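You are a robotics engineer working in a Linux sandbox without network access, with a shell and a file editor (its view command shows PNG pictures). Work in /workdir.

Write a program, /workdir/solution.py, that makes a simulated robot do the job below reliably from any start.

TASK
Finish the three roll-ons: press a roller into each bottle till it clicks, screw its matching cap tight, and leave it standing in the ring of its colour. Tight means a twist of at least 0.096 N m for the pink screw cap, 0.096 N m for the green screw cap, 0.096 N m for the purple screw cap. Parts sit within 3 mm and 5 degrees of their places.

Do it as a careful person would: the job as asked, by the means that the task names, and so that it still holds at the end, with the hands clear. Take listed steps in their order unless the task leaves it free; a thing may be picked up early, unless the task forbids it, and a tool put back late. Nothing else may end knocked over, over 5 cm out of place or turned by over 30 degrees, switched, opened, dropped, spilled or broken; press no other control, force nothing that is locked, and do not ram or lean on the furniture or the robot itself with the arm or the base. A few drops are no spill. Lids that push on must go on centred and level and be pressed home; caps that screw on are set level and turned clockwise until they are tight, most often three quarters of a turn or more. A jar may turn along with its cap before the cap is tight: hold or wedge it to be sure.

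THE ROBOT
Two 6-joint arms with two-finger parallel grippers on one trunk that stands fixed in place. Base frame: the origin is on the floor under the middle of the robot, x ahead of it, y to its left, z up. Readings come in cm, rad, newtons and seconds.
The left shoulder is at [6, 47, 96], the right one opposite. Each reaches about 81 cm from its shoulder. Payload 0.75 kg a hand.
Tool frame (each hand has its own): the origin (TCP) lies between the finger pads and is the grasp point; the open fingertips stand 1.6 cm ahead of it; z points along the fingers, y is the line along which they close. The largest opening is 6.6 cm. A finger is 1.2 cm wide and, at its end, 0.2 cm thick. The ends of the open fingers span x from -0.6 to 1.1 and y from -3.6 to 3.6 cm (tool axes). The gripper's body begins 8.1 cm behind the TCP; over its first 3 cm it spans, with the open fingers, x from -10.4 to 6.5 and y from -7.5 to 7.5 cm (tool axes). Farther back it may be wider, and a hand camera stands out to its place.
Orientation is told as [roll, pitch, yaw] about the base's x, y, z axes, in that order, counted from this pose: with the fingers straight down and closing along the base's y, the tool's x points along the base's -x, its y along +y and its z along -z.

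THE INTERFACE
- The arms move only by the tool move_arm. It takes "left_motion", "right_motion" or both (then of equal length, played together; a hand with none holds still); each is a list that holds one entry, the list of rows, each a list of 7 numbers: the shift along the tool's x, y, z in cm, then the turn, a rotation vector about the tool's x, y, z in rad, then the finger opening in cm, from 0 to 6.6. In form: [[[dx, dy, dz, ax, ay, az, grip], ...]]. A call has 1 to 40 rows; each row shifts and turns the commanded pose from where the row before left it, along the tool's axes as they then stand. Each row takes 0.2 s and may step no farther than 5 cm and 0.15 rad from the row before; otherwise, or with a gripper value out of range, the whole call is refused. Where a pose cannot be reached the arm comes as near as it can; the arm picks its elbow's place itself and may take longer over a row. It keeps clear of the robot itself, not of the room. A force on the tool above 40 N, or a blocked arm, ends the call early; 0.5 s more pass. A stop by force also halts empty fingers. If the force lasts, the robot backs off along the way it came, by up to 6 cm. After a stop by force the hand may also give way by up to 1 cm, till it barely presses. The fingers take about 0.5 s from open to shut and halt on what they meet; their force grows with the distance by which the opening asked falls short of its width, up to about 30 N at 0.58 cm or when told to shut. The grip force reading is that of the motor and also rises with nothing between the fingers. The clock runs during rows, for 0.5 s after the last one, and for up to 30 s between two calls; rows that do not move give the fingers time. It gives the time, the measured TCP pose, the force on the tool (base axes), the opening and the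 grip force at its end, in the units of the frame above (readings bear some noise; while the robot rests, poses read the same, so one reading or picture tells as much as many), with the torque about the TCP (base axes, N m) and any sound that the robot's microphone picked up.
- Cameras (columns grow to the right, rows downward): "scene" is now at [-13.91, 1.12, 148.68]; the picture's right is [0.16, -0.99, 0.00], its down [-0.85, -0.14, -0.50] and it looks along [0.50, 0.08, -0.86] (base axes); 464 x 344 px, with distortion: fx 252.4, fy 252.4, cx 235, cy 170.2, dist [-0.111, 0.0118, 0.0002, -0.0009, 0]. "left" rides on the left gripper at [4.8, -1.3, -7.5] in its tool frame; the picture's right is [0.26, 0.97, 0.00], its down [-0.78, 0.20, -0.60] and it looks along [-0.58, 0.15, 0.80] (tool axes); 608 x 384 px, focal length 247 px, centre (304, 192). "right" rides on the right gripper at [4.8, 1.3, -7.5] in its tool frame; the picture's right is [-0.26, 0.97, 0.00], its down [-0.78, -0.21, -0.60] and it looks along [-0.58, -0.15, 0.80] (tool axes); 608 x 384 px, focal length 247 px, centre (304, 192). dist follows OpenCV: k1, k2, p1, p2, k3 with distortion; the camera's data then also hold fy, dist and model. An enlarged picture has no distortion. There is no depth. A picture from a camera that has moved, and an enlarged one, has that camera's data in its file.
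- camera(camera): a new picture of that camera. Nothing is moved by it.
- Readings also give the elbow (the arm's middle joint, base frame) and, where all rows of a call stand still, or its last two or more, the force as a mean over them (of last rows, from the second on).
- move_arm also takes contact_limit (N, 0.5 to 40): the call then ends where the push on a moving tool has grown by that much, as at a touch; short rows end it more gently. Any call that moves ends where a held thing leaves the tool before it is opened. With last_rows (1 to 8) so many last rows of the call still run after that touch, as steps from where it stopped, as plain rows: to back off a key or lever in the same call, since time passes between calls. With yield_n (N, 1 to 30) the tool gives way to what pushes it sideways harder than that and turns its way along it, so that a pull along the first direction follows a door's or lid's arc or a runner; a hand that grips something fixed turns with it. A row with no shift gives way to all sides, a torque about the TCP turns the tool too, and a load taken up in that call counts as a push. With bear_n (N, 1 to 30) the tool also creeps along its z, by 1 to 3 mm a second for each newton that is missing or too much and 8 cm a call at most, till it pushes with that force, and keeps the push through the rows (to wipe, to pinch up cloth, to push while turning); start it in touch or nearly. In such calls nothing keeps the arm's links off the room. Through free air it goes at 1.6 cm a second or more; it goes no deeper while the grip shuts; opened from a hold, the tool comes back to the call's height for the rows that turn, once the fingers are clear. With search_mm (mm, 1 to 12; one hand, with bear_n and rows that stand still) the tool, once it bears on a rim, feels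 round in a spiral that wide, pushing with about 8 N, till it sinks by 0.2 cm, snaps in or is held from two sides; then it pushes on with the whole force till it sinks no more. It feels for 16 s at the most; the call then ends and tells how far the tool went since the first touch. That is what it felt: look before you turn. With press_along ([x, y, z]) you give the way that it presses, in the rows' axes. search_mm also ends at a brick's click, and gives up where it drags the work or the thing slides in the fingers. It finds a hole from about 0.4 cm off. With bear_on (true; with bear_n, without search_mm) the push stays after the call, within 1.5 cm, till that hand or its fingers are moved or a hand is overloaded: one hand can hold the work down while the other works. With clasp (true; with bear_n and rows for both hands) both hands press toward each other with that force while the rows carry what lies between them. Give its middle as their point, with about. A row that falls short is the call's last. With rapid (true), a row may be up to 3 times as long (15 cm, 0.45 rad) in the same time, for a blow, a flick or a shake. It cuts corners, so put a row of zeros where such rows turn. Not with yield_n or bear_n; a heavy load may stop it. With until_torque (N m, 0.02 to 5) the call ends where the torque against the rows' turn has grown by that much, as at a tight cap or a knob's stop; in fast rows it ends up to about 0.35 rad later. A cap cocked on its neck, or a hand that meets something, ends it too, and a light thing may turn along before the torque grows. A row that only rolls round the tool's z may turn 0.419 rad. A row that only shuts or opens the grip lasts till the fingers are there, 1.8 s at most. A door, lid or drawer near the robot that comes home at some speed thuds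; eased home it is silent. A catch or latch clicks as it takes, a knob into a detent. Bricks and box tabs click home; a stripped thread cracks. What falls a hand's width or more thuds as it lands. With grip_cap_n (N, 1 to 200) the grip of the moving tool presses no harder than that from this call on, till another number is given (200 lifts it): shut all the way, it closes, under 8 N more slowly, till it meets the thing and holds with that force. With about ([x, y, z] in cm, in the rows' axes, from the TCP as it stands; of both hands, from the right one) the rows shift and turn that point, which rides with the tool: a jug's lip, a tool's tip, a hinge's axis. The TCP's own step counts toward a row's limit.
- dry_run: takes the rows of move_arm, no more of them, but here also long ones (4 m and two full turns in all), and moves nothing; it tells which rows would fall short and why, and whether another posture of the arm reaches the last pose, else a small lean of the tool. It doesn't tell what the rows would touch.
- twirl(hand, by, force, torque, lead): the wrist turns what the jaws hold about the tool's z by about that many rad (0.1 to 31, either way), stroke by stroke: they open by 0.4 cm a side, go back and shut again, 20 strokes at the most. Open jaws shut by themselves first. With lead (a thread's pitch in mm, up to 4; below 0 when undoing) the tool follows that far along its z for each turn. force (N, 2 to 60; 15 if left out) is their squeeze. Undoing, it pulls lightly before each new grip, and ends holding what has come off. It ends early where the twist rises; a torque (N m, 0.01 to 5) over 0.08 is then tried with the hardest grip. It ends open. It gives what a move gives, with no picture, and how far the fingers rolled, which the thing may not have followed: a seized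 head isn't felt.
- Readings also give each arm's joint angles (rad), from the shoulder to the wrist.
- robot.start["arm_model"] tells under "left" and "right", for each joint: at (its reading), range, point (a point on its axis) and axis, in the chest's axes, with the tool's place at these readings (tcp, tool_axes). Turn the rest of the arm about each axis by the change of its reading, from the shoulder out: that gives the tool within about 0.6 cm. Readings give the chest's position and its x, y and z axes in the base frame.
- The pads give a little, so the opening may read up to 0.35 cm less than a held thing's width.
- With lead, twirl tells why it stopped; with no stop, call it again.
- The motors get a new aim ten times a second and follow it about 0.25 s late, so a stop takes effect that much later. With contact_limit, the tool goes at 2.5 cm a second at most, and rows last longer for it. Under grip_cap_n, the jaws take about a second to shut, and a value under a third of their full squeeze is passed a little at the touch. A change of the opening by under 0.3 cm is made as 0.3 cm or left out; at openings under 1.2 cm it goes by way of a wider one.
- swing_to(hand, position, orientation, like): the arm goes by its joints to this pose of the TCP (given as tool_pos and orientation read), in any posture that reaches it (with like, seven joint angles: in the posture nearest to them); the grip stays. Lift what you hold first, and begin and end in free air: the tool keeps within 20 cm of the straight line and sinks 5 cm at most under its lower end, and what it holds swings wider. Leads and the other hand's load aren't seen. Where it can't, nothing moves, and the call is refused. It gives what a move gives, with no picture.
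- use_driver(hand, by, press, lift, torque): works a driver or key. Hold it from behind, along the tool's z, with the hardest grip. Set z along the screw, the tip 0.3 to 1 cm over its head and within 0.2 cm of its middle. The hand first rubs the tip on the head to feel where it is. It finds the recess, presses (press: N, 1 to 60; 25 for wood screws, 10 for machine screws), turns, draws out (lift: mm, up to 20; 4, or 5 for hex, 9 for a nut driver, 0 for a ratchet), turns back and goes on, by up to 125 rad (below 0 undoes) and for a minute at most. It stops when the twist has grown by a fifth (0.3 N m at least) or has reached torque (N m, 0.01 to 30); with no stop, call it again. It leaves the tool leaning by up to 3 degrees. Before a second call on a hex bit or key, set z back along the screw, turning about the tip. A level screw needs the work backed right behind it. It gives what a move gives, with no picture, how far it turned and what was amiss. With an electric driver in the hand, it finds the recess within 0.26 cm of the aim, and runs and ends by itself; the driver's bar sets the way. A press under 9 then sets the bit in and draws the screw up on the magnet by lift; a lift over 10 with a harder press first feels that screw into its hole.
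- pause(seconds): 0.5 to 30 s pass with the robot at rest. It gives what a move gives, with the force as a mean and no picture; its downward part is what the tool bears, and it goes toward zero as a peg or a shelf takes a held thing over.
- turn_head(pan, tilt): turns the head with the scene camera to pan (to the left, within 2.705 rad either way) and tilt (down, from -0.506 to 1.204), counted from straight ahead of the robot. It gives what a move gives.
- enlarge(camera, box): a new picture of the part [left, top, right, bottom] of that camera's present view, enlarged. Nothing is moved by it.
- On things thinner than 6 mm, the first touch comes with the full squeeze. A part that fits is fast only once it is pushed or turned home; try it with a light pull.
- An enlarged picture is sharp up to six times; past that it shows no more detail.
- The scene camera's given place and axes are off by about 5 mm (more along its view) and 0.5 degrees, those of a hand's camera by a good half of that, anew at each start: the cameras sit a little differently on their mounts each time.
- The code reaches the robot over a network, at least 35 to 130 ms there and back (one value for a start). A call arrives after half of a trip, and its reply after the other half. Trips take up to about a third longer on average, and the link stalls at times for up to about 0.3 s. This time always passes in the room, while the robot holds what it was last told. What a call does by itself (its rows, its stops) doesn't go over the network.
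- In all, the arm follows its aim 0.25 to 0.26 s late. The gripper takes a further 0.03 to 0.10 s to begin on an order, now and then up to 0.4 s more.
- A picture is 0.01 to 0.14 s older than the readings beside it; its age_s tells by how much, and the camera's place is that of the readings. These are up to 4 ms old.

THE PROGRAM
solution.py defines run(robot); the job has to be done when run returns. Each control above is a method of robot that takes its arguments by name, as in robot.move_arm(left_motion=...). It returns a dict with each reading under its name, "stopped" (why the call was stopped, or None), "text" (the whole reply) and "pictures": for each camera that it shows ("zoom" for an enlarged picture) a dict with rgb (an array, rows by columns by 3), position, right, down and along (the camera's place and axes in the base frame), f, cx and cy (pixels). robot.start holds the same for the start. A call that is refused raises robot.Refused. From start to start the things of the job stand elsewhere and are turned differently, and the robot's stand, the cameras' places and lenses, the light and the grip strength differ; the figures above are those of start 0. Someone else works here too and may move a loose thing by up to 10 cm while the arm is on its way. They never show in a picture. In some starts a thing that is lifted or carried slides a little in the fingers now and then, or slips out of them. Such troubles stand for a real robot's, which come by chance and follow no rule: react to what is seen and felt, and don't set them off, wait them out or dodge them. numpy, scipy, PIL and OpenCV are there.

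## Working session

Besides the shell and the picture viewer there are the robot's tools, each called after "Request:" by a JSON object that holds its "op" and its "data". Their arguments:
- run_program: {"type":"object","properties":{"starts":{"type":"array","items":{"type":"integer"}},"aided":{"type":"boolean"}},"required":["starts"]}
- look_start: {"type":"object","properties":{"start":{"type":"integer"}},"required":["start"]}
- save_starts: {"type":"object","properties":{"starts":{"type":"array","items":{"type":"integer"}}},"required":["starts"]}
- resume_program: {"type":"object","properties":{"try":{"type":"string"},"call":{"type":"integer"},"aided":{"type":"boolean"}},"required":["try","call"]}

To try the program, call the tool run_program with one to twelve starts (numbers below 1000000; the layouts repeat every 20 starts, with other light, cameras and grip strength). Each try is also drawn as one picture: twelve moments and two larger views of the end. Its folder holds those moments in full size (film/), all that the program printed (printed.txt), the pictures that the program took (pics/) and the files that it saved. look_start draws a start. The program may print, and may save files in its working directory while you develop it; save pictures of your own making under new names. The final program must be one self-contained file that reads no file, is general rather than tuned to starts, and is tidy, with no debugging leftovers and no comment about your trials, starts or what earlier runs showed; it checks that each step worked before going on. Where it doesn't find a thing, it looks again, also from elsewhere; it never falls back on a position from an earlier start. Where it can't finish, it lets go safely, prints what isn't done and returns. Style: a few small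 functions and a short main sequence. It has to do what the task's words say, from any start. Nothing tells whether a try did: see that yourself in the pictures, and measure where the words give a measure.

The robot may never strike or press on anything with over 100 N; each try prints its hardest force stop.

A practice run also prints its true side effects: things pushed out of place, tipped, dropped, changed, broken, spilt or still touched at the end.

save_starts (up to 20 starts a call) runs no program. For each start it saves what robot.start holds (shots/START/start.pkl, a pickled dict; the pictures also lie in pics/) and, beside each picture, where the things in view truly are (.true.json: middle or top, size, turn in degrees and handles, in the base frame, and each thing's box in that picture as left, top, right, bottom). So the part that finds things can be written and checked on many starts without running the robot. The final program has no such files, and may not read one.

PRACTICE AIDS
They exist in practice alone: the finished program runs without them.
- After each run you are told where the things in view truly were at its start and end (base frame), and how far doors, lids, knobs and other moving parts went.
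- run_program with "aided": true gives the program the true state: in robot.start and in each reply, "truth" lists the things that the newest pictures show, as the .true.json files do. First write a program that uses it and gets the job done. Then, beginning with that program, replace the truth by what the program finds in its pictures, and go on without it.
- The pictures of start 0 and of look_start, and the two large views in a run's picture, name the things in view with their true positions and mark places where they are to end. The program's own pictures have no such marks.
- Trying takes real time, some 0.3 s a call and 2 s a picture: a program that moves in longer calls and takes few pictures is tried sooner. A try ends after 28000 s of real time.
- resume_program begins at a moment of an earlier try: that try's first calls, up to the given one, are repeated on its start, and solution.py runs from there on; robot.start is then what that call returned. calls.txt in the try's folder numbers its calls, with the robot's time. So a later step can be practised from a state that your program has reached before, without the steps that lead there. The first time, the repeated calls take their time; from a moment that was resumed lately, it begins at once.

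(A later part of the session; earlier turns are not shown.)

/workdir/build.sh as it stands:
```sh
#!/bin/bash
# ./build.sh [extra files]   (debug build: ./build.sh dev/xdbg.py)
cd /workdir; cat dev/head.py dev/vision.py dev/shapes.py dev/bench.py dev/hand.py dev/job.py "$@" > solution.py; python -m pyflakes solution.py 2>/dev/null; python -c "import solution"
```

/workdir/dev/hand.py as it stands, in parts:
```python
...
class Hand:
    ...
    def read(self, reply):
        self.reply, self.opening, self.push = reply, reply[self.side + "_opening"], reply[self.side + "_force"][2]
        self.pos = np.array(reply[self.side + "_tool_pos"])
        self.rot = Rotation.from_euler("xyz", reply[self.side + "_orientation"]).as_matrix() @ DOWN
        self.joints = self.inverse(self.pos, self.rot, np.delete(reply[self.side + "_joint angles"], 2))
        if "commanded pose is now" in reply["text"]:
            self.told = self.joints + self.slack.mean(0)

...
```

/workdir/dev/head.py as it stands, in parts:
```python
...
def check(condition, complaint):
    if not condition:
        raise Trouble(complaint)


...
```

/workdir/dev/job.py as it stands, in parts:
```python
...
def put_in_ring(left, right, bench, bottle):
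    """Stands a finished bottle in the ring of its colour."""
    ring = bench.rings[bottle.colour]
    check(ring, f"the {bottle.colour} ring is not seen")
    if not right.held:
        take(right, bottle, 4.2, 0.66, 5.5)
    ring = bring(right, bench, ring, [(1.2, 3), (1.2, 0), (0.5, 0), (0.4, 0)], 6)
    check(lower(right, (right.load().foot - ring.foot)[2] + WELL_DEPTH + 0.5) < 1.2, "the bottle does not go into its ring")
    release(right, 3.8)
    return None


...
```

Request:
{"op": "run_program", "data": {"starts": [0], "aided": true}}

```text
start 0: the program ran to its end; ended at 1082 s after 693 calls; force stops 0; side effects: none; picture: runs/025_start0/film.png
truly, at the start (base frame, cm): counter stand middle [56.5, -4.4, 76.2], turned -47.0 degrees; rose bottle middle [40.4, 16.8, 78.7], turned -47.0 degrees; mint bottle middle [48.2, 8.3, 78.7], turned -47.0 degrees; lavender bottle middle [39.5, 8.2, 78.7], turned -47.0 degrees; roller middle [30.0, 5.2, 76.4], turned -47.0 degrees; pink screw cap middle [64.0, -28.1, 76.6], turned -47.0 degrees; roller middle [33.7, 1.1, 76.4], turned -47.0 degrees; green screw cap middle [73.4, -22.8, 76.6], turned -47.0 degrees; roller middle [37.5, -2.9, 76.4], turned -47.0 degrees; purple screw cap middle [64.0, -19.2, 76.6], turned -47.0 degrees; roll-on kit board middle [53.9, -6.8, 74.9], turned -47.0 degrees
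truly, at the end (base frame, cm): counter stand middle [57.1, -3.9, 76.2], turned -48.0 degrees; rose bottle middle [53.6, 0.1, 79.7], turned -83.0 degrees; mint bottle middle [57.2, -3.8, 79.7], turned -90.0 degrees; lavender bottle middle [60.8, -7.9, 79.7], turned -77.0 degrees; pink screw cap middle [53.6, 0.1, 84.1], turned 148.0 degrees; roller middle [53.6, 0.1, 84.2], turned -65.0 degrees; green screw cap middle [57.2, -3.8, 84.1], turned 136.0 degrees; roller middle [60.8, -7.9, 84.2], turned -68.0 degrees; purple screw cap middle [60.8, -7.9, 84.1], turned 137.0 degrees
2.84 -0.02  6.56]
    grip r t 1034.9 pos [41.51  8.49 79.53] q [ 1.13  0.46 -0.01] lead [  1 -10  -9   0  -4   2] F [-6.1, -9.7, 2.5] Tz 0.01 op 3.08 
    carry r t 1043.3 pos [53.73 -6.29 88.15] q [ 1.3   0.55 -0.01] lead [ -3 -10 -16  -1  -3   2] F [-3.2, -2.8, 0.4] Tz 0.0 op 3.08 
  #151 c668 r TIGHT green m 0.79 foot [53.81 -6.23 83.28] ax [ 0.   -0.01] moved [ 0.09  0.05 -0.01] tool [ 2.78 -0.01  4.02]
  #152 c668 r RING green m 1.00 foot [56.96 -4.26 76.97] ax [0.02 0.02] moved [ 0.5  -0.27 -0.3 ] tool [ 3.53 -0.59 11.29] rel [-3.28 -2.07  6.22]
  #153 c669 r TIGHT green m 0.79 foot [53.83 -6.22 83.28] ax [ 0.   -0.01] moved [ 0.  0. -0.] tool [ 2.78 -0.01  4.03]
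  #154 c669 r RING green m 1.00 foot [56.97 -4.26 76.93] ax [0.02 0.02] moved [ 0.01  0.01 -0.03] tool [ 3.56 -0.59 11.31] rel [-3.27 -2.06  6.25]
  #155 c671 r TIGHT green m 0.79 foot [55.79 -5.43 80.53] ax [0.01 0.02] moved [ 0. -0.  0.] tool [ 2.78 -0.02  4.03]
  #156 c671 r RING green m 1.00 foot [56.99 -4.23 77.06] ax [0.02 0.01] moved [-0.04 -0.01  0.07] tool [3.35 0.13 7.85] rel [-1.27 -1.25  3.43]
  #157 c673 r TIGHT green m 0.75 foot [57.04 -4.23 78.21] ax [0.03 0.02] moved [-0.   -0.    0.01] tool [ 2.78 -0.02  4.02]
  #158 c673 r RING green m 1.00 foot [56.99 -4.22 77.14] ax [0.02 0.01] moved [-0.04 -0.02  0.04] tool [3.41 0.02 4.88] rel [ 0.04 -0.02  1.07]
  #159 c678 r TIGHT green m 0.74 foot [56.96 -4.19 77.71] ax [0.02 0.01] moved [-0.01  0.    0.  ] tool [ 2.78 -0.01  4.02]
  #160 c678 r RING green m 0.98 foot [56.99 -4.22 77.14] ax [0.02 0.01] moved [-0.01 -0.01 -0.01] tool [ 3.1  -0.06  4.49] rel [-0.04  0.02  0.57]
    lower 0.49 r t 1073.3 pos [57.16 -4.04 80.51] q [ 1.04  0.54 -0.02] lead [-4  4  1  4 11 -4] F [2.0, 2.4, 7.4] Tz -0.01 op 3.08 
    ! 688 move_arm t 1075.9 right hand out of reach, approached as far as the arm can: row 1 (row 1: the arm can't take that pose from this posture; short by 0.0 cm and 0.052 rad)
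    release r t 1078.1 pos [54.26 -6.54 85.7 ] q [ 1.36  0.4  -0.04] lead [ -2 -22 -81 -11 101  14] F [7.3, 6.8, -1.9] Tz 0.0 op 3.76 
  #161 c693 survey level 74.5 TIGpu[61.4 -7.9] 0.50 TIGgr[57.8 -3.9] 0.55 TIGpi[54.1  0.2] 0.57
        true counter stand [57.1, -3.9, 76.2] yaw -48.0 tilt 0
        true rose bottle [53.6, 0.1, 79.7] yaw -83.0 tilt 0
        true mint bottle [57.2, -3.8, 79.7] yaw -90.0 tilt 0
        true pink screw cap [53.6, 0.1, 84.1] yaw 148.0 tilt 0
        true green screw cap [57.2, -3.8, 84.1] yaw 136.0 tilt 0
cpu 87 calls 693
```

View /workdir/runs/025_start0/film.png

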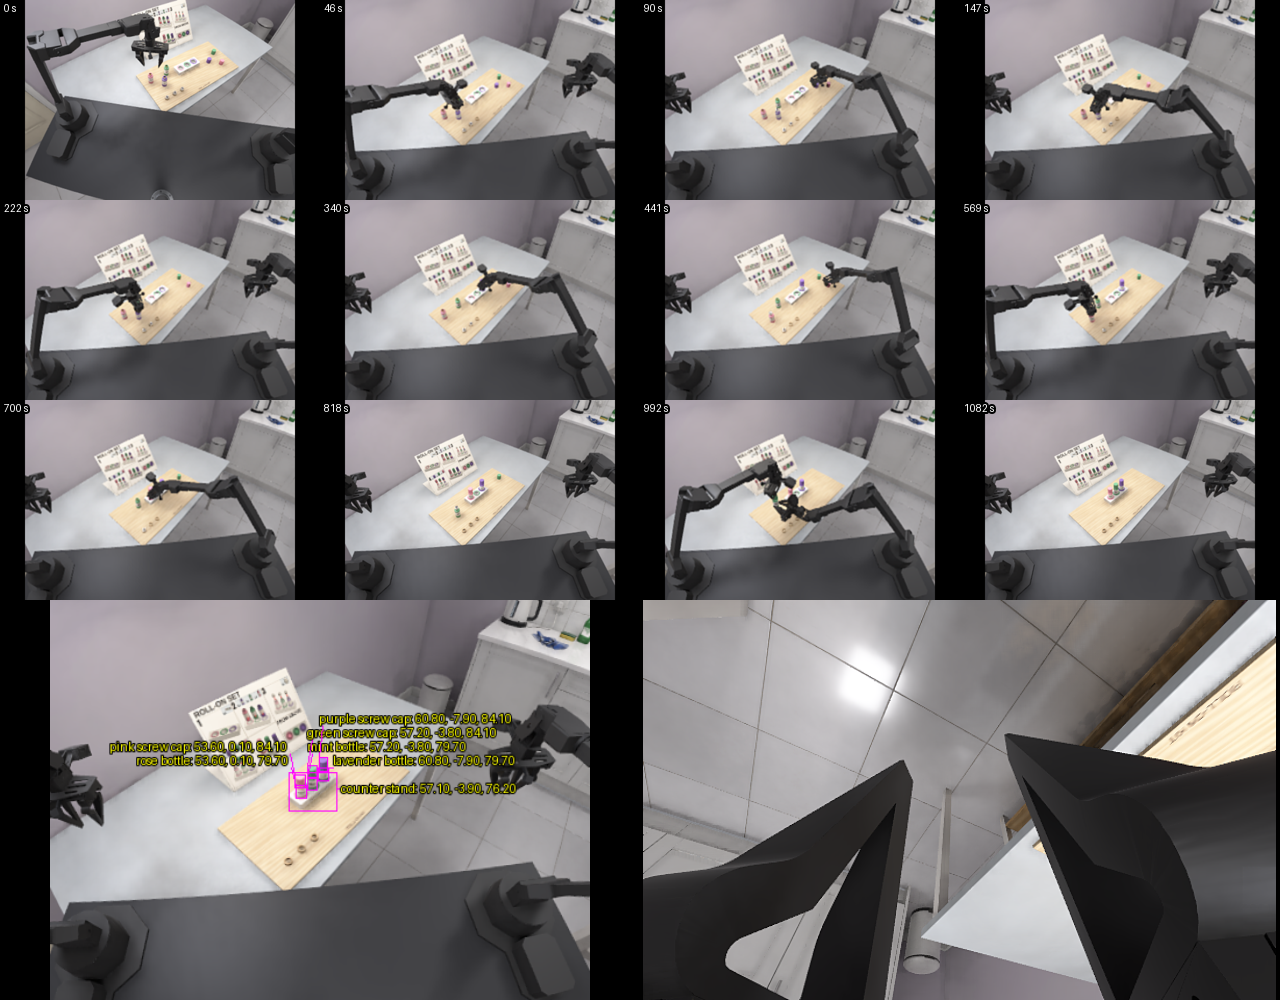

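```bash
cd /workdir && mkdir -p old/ctx4 && cp -r dev old/ctx4/dev_first_success && grep -v "^  #.* [lr] \|press [0-9]\|carry\|grip [lr]\|wind_back" runs/025_start0/printed.txt | cut -c1-190
```

```text
  #0 c5 survey level 74.5 OPEpu[39.   8.2] 0.35 OPEgr[47.7  8.4] 0.40 OPEpi[39.9 16.8] 0.28 CAPpu[ 63.7 -19.2] 0.70 CAPgr[ 73.1 -22.7] 0.65 CAPpi[ 63.6 -28. ] 0.74 RINpu[59.8 -8.4] 0.35 RINg
== press_roller call 5 cpu 1 the purple bottle
    lower -0.03 l t 55.8 pos [39.34  7.6  84.96] q [1.53 0.83 0.02] lead [ 2 -7  4  0 -8  1] F [1.3, -0.8, 2.7] Tz 0.02 op 1.88 
    ! 48 move_arm t 61.9 heard: snap
== shift_bottle call 49 cpu 8 the purple bottle
    release l t 67.9 pos [38.11  8.79 90.33] q [1.56 0.93 0.02] lead [  1 -39  -7   0   8  -2] F [5.1, -6.7, -1.8] Tz -0.07 op 4.48 
  #13 c55 survey level 74.5 LOApu[38.9  8.2] 0.35 OPEgr[47.7  8.4] 0.30 OPEpi[39.9 16.8] 0.25 CAPpu[ 63.6 -19.2] 0.75 CAPgr[ 72.9 -22.7] 0.71 CAPpi[ 63.6 -28. ] 0.77 RINpu[59.7 -8.3] 0.41 RI
== set_cap call 55 cpu 9 the purple bottle
    lower 0.42 r t 146.8 pos [39.37  7.74 84.55] q [ 0.84  1.01 -0.01] lead [ 0 -9  5  1 -4  1] F [2.5, 3.1, 9.1] Tz -0.02 op 2.72 
    release r t 151.2 pos [38.16  5.94 90.23] q [ 0.94  1.06 -0.01] lead [ -2 -52   6   4  -6   0] F [6.6, 10.6, -0.9] Tz 0.01 op 5.04 
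  #28 c113 survey level 74.6 LOOpu[38.9  8.2] 0.44 OPEgr[47.7  8.4] 0.27 OPEpi[39.9 16.8] 0.28 CAPgr[ 72.9 -22.7] 0.68 CAPpi[ 63.6 -28. ] 0.77 RINpu[59.7 -8.3] 0.34 RINgr[56.1 -4.4] 0.43 RIN
        true purple screw cap [39.3, 8.2, 83.5] yaw -14.0 tilt 0
== screw_cap call 113 cpu 15 the purple bottle
    ! 173 move_arm t 262.9 stopped in row 7 (left hand): the torque grew by the amount asked; the commanded pose is now the measured one
    release r t 267.5 pos [36.24  2.36 85.28] q [ 1.94 -1.02  0.  ] lead [ -4 -50   6  -4 -10   1] F [4.0, 4.4, -5.3] Tz 0.0 op 5.96 
    lower 1.51 l t 276.3 pos [39.38  7.6  83.9 ] q [ 1.28  1.16 -0.76] lead [ -2  -4   0  -1 -17 -12] F [-4.7, 6.6, 10.9] Tz 0.04 op 2.72 
    release l t 279.9 pos [39.12  7.44 88.93] q [ 1.21  1.29 -0.76] lead [  1 -63  -4   4  -2 -14] F [0.7, -1.0, -3.0] Tz -0.01 op 5.04 
  #37 c189 survey level 74.5 TIGpu[39.   8.1] 0.43 OPEgr[47.8  8.4] 0.26 OPEpi[39.9 16.8] 0.28 CAPgr[ 73.1 -22.8] 0.68 CAPpi[ 63.6 -28. ] 0.76 RINpu[59.8 -8.3] 0.33 RINgr[56.1 -4.4] 0.43 RIN
        true purple screw cap [39.4, 8.1, 83.1] yaw 162.0 tilt 0
== put_in_ring call 189 cpu 21 the purple bottle
    lower 0.48 r t 341.9 pos [60.38 -8.34 80.46] q [ 1.06  0.52 -0.02] lead [  4   6 -10 -10   7  13] F [0.2, -0.1, 6.8] Tz 0.02 op 3.08 
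    release r t 346.3 pos [ 57.69 -10.39  85.83] q [ 1.28  0.51 -0.  ] lead [ -2 -48  -1   1  -7  -5] F [9.1, 6.3, -1.9] Tz -0.01 op 3.76 
  #52 c229 survey level 74.6 TIGpu[61.1 -8.2] 0.53 OPEgr[47.7  8.4] 0.37 OPEpi[39.9 16.8] 0.28 CAPgr[ 73.1 -22.7] 0.66 CAPpi[ 63.6 -28. ] 0.79 RINgr[56.3 -4.3] 0.44 RINpi[52.5 -0.4] 0.37 CUP
        true lavender bottle [60.5, -8.2, 79.7] yaw -76.0 tilt 0
        true purple screw cap [60.5, -8.2, 84.1] yaw 138.0 tilt 0
== press_roller call 229 cpu 28 the pink bottle
    lower 0.11 l t 392.9 pos [40.22 16.12 85.14] q [1.8  0.73 0.17] lead [-2 -1 -3 -2  1  2] F [0.5, -1.0, 2.5] Tz 0.07 op 1.88 
    ! 263 move_arm t 397.8 heard: snap
== shift_bottle call 264 cpu 34 the pink bottle
    lower 1.90 l t 411.7 pos [38.01 11.35 84.44] q [1.71 0.75 0.04] lead [-2 10 -1  0  3 -5] F [-2.2, 0.9, 11.1] Tz 0.06 op 1.92 
    release l t 415.3 pos [36.9  12.24 89.31] q [1.7  0.89 0.04] lead [  1 -47  -9   2   4  -1] F [0.4, 0.6, -3.3] Tz 0.03 op 4.48 
  #65 c278 survey level 74.5 TIGpu[61.1 -8.2] 0.50 OPEgr[47.7  8.4] 0.38 LOApi[37.1 11.9] 0.33 CAPgr[ 73.1 -22.7] 0.66 CAPpi[ 63.6 -28. ] 0.77 RINgr[56.3 -4.3] 0.47 RINpi[52.6 -0.4] 0.37 CUP
        true rose bottle [37.6, 11.9, 78.7] yaw -54.0 tilt 0
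== set_cap call 278 cpu 35 the pink bottle
    lower 0.44 r t 499.0 pos [37.81 11.59 84.79] q [0.76 0.94 0.  ] lead [-2 -2 -2  1 -4 -3] F [2.0, 2.7, 6.7] Tz -0.04 op 2.8 
    release r t 503.0 pos [36.56  9.08 89.99] q [ 0.93  0.97 -0.  ] lead [  0 -55   8  -1  -8  -3] F [5.8, 11.3, 0.2] Tz -0.01 op 5.0 
  #80 c338 survey level 74.5 TIGpu[61.1 -8.2] 0.53 OPEgr[47.8  8.4] 0.38 LOOpi[37.2 12. ] 0.33 CAPgr[ 73.1 -22.8] 0.66 RINgr[56.4 -4.3] 0.45 RINpi[52.7 -0.4] 0.36 CUPwh[29.3  5.2] 0.27
        true pink screw cap [37.6, 12.0, 83.5] yaw -5.0 tilt 0
== screw_cap call 338 cpu 42 the pink bottle
    ! 389 move_arm t 604.5 stopped in row 12 (left hand): the torque grew by the amount asked; the commanded pose is now the measured one
    release r t 609.2 pos [34.96  6.19 85.3 ] q [ 1.82 -0.93  0.02] lead [ -1 -39   4   0 -16   1] F [2.7, 5.1, -5.1] Tz -0.02 op 5.96 
    lower 1.49 l t 618.3 pos [37.83 11.66 84.24] q [ 1.53  1.05 -1.22] lead [  1   3  -5  -6  -3 -11] F [-0.4, 0.4, 17.2] Tz -0.02 op 2.76 
    release l t 621.9 pos [37.18 11.43 89.38] q [ 1.46  1.19 -1.21] lead [  2 -45 -26  -4  12 -20] F [1.1, -1.6, -3.7] Tz -0.04 op 5.04 
  #89 c405 survey level 74.5 TIGpu[61.1 -8.2] 0.51 OPEgr[47.7  8.4] 0.40 TIGpi[37.2 12.2] 0.34 CAPgr[ 73.1 -22.7] 0.67 RINgr[56.3 -4.3] 0.46 RINpi[52.6 -0.4] 0.37 CUPwh[29.3  5.2] 0.26
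        true pink screw cap [37.7, 12.2, 83.1] yaw 166.0 tilt 0
== put_in_ring call 405 cpu 47 the pink bottle
    lower 0.47 r t 704.8 pos [53.26 -0.44 80.35] q [ 1.15  0.41 -0.03] lead [ -1   2   2 -14  -1  13] F [-2.9, -1.7, 8.3] Tz 0.01 op 3.08 
    release r t 709.7 pos [50.61 -3.09 85.57] q [ 1.38  0.39 -0.05] lead [  0 -48   1 -11 -10  11] F [7.1, 7.1, -1.4] Tz 0.03 op 3.76 
  #104 c462 survey level 74.5 TIGpu[61.2 -8.1] 0.55 OPEgr[47.8  8.4] 0.36 TIGpi[53.8 -0. ] 0.58 CAPgr[ 73.  -22.7] 0.67 RINgr[56.5 -4. ] 0.33 CUPwh[29.3  5.2] 0.26
        true counter stand [56.9, -4.1, 76.2] yaw -48.0 tilt 0
        true rose bottle [53.4, -0.1, 79.7] yaw -82.0 tilt 0
        true pink screw cap [53.4, -0.1, 84.1] yaw 148.0 tilt 0
== press_roller call 462 cpu 55 the green bottle
Trouble: the fingers missed the white roller
    release l t 734.4 pos [28.79  6.05 82.6 ] q [1.75 0.72 0.04] lead [  2 -43  -4   3   7  -2] F [2.6, -5.3, -3.5] Tz 0.0 op 4.96 
  #109 c480 survey level 74.5 TIGpu[61.2 -8.1] 0.53 OPEgr[47.8  8.4] 0.40 TIGpi[53.8 -0. ] 0.59 CAPgr[ 73.1 -22.8] 0.64 RINgr[56.5 -4. ] 0.28 CUPwh[29.3  5.1] 0.28
== press_roller call 480 cpu 59 the green bottle
    lower -0.26 l t 791.3 pos [47.93  8.1  84.48] q [1.19 0.99 0.01] lead [ -1  -7 -11   2  -2  -3] F [-6.0, 6.5, 0.0] Tz 0.01 op 1.92 
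    ! 519 move_arm t 798.1 heard: snap
== shift_bottle call 520 cpu 66 the green bottle
    lower 2.11 l t 811.4 pos [41.11  7.63 84.36] q [1.47 0.86 0.05] lead [  1   4   6   3 -12  -3] F [-0.5, 1.8, 11.7] Tz 0.04 op 1.92 
    release l t 814.8 pos [39.59  8.76 89.68] q [1.49 0.98 0.05] lead [  0 -47  -2   4  -1  -3] F [3.5, -3.6, -1.7] Tz -0.01 op 4.52 
  #122 c533 survey level 74.5 TIGpu[61.2 -8.1] 0.52 LOAgr[40.6  8.7] 0.37 TIGpi[53.8 -0. ] 0.58 CAPgr[ 73.1 -22.8] 0.67 RINgr[56.4 -4. ] 0.30
        true mint bottle [41.1, 8.6, 78.7] yaw -55.0 tilt 0
== set_cap call 533 cpu 67 the green bottle
    lower 0.46 r t 882.6 pos [41.15  8.32 84.6 ] q [ 1.14  0.55 -0.03] lead [  1   5   3   2 -10   3] F [-1.2, -2.8, 7.8] Tz -0.01 op 2.8 
    release r t 887.4 pos [39.34  5.4  89.89] q [ 1.33  0.55 -0.03] lead [ -2 -49   6   3  -5  -2] F [6.2, 7.7, -1.5] Tz -0.03 op 4.96 
  #137 c581 survey level 74.5 TIGpu[61.2 -8.1] 0.52 LOOgr[40.6  8.6] 0.47 TIGpi[53.9 -0. ] 0.55 RINgr[56.5 -4. ] 0.25
        true green screw cap [41.0, 8.5, 83.5] yaw -10.0 tilt 0
== screw_cap call 581 cpu 74 the green bottle
    ! 635 move_arm t 991.9 stopped in row 9 (left hand): the torque grew by the amount asked; the commanded pose is now the measured one
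    release r t 996.5 pos [37.89  3.01 85.84] q [ 1.88 -0.96  0.01] lead [  1 -46  -1   7  -3  -2] F [3.7, 5.1, -4.9] Tz -0.01 op 5.96 
    lower 1.38 l t 1006.0 pos [41.77  8.21 83.85] q [ 1.1   1.32 -0.96] lead [  0  -1   0   5  -8 -17] F [3.1, -3.0, 16.1] Tz 0.03 op 2.72 
    release l t 1009.5 pos [41.2   7.66 88.72] q [ 1.01  1.46 -0.96] lead [ -1 -52 -21   4   8 -24] F [0.1, -0.7, -3.9] Tz -0.02 op 5.04 
  #146 c651 survey level 74.5 TIGpu[61.2 -8.1] 0.54 TIGgr[41.   8.8] 0.39 TIGpi[53.9 -0. ] 0.58 RINgr[56.5 -4. ] 0.29
        true mint bottle [41.4, 8.7, 78.7] yaw -73.0 tilt 0
        true green screw cap [41.4, 8.7, 83.1] yaw 154.0 tilt 0
== put_in_ring call 651 cpu 79 the green bottle
    lower 0.49 r t 1073.3 pos [57.16 -4.04 80.51] q [ 1.04  0.54 -0.02] lead [-4  4  1  4 11 -4] F [2.0, 2.4, 7.4] Tz -0.01 op 3.08 
    ! 688 move_arm t 1075.9 right hand out of reach, approached as far as the arm can: row 1 (row 1: the arm can't take that pose from this posture; short by 0.0 cm and 0.052 rad)
    release r t 1078.1 pos [54.26 -6.54 85.7 ] q [ 1.36  0.4  -0.04] lead [ -2 -22 -81 -11 101  14] F [7.3, 6.8, -1.9] Tz 0.0 op 3.76 
  #161 c693 survey level 74.5 TIGpu[61.4 -7.9] 0.50 TIGgr[57.8 -3.9] 0.55 TIGpi[54.1  0.2] 0.57
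        true counter stand [57.1, -3.9, 76.2] yaw -48.0 tilt 0
        true rose bottle [53.6, 0.1, 79.7] yaw -83.0 tilt 0
        true mint bottle [57.2, -3.8, 79.7] yaw -90.0 tilt 0
        true pink screw cap [53.6, 0.1, 84.1] yaw 148.0 tilt 0
        true green screw cap [57.2, -3.8, 84.1] yaw 136.0 tilt 0
cpu 87 calls 693
```

```bash
cd /workdir && tail -5 runs/025_start0/trace.txt | cut -c1-220; grep -n -B3 "Trouble" runs/025_start0/printed.txt | cut -c1-200; python - <<'E'
s=open('dev/hand.py').read()
s=s.replace('''if "commanded pose is now" in reply["text"]:''','''if "commanded pose is now" in reply["text"] or self.side + " hand out of reach" in reply["text"]:''')
open('dev/hand.py','w').write(s)
s=open('dev/job.py').read()
s=s.replace('''    ring = bench.rings[bottle.colour]
    check(ring, f"the {bottle.colour} ring is not seen")
''','''    ring = bench.rings[(bottle or right.held).colour]
    check(ring, "the ring is not seen")
''')
open('dev/job.py','w').write(s)
E
./build.sh dev/xdbg.py
```

```text
c685 r want [ 0.06  0.   -0.6 ] miss [0.   0.08 0.19] tw [ 1 -2 -1] dq [  3   8   2 -14 -17   9] lead [  2  -8   0   1 -10   0] sl [ -2 -58 -12] [ 2 -9 -1] F [-5.0, -5.3, 4.2] 
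c686 r want [ 0.   -0.08 -0.55] miss [0.15 0.19 0.49] tw [ 10 -11   0] dq [ -1   3   2   3 -18  -3] lead [-2 -2  0  2  0 -2] sl [ -2 -58 -12] [ 2 -5  0] F [-0.8, 0.5, 5.7] 
c687 r want [-0.15 -0.19 -0.49] miss [0.15 0.19 0.49] tw [  8 -12   1] dq [ 0  0 -1 -2  2  0] lead [-4  4  1  4 11 -4] sl [ -4 -58 -12] [2 4 0] F [2.0, 2.4, 7.4] 
c689 r want [-2.66 -2.29  4.87] miss [-0.26 -0.22  0.34] tw [ 38 -45   4] dq [  -2 -243  310   16 -126  -20] lead [ -2 -22 -81 -11 101  14] sl [ -3 -36 -12] [2 4 0] F [7.3, 6.8, -1.9] 
c690 r want [0.   0.   8.29] miss [-0.69 -0.78  0.61] tw [ 6 -7 -6] dq [  -2 -159  -31  -14  181   18] lead [  -1   10 -144   -7  127    8] sl [ -3  -9 -12] [2 4 0] F [-0.9, -1.6, -3.9] 
205-  #106 c467 l CUPPED white m 0.89 foot [30.37  4.79 74.69] ax [-0.04 -0.  ] moved [ 0.13 -0.05 -0.06] tool [-0.68  1.16 12.11]
206-  #107 c469 l CUPPED white m 0.86 foot [30.09  4.62 74.76] ax [-0.04  0.  ] moved [-0.11 -0.15  0.13] tool [ 0.57 -0.15  8.05]
207-  #108 c471 l CUPPED white m 0.88 foot [29.91  4.57 74.8 ] ax [-0.04  0.  ] moved [-0.07 -0.05  0.05] tool [ 0.48 -0.18  5.12]
208:Trouble: the fingers missed the white roller
```

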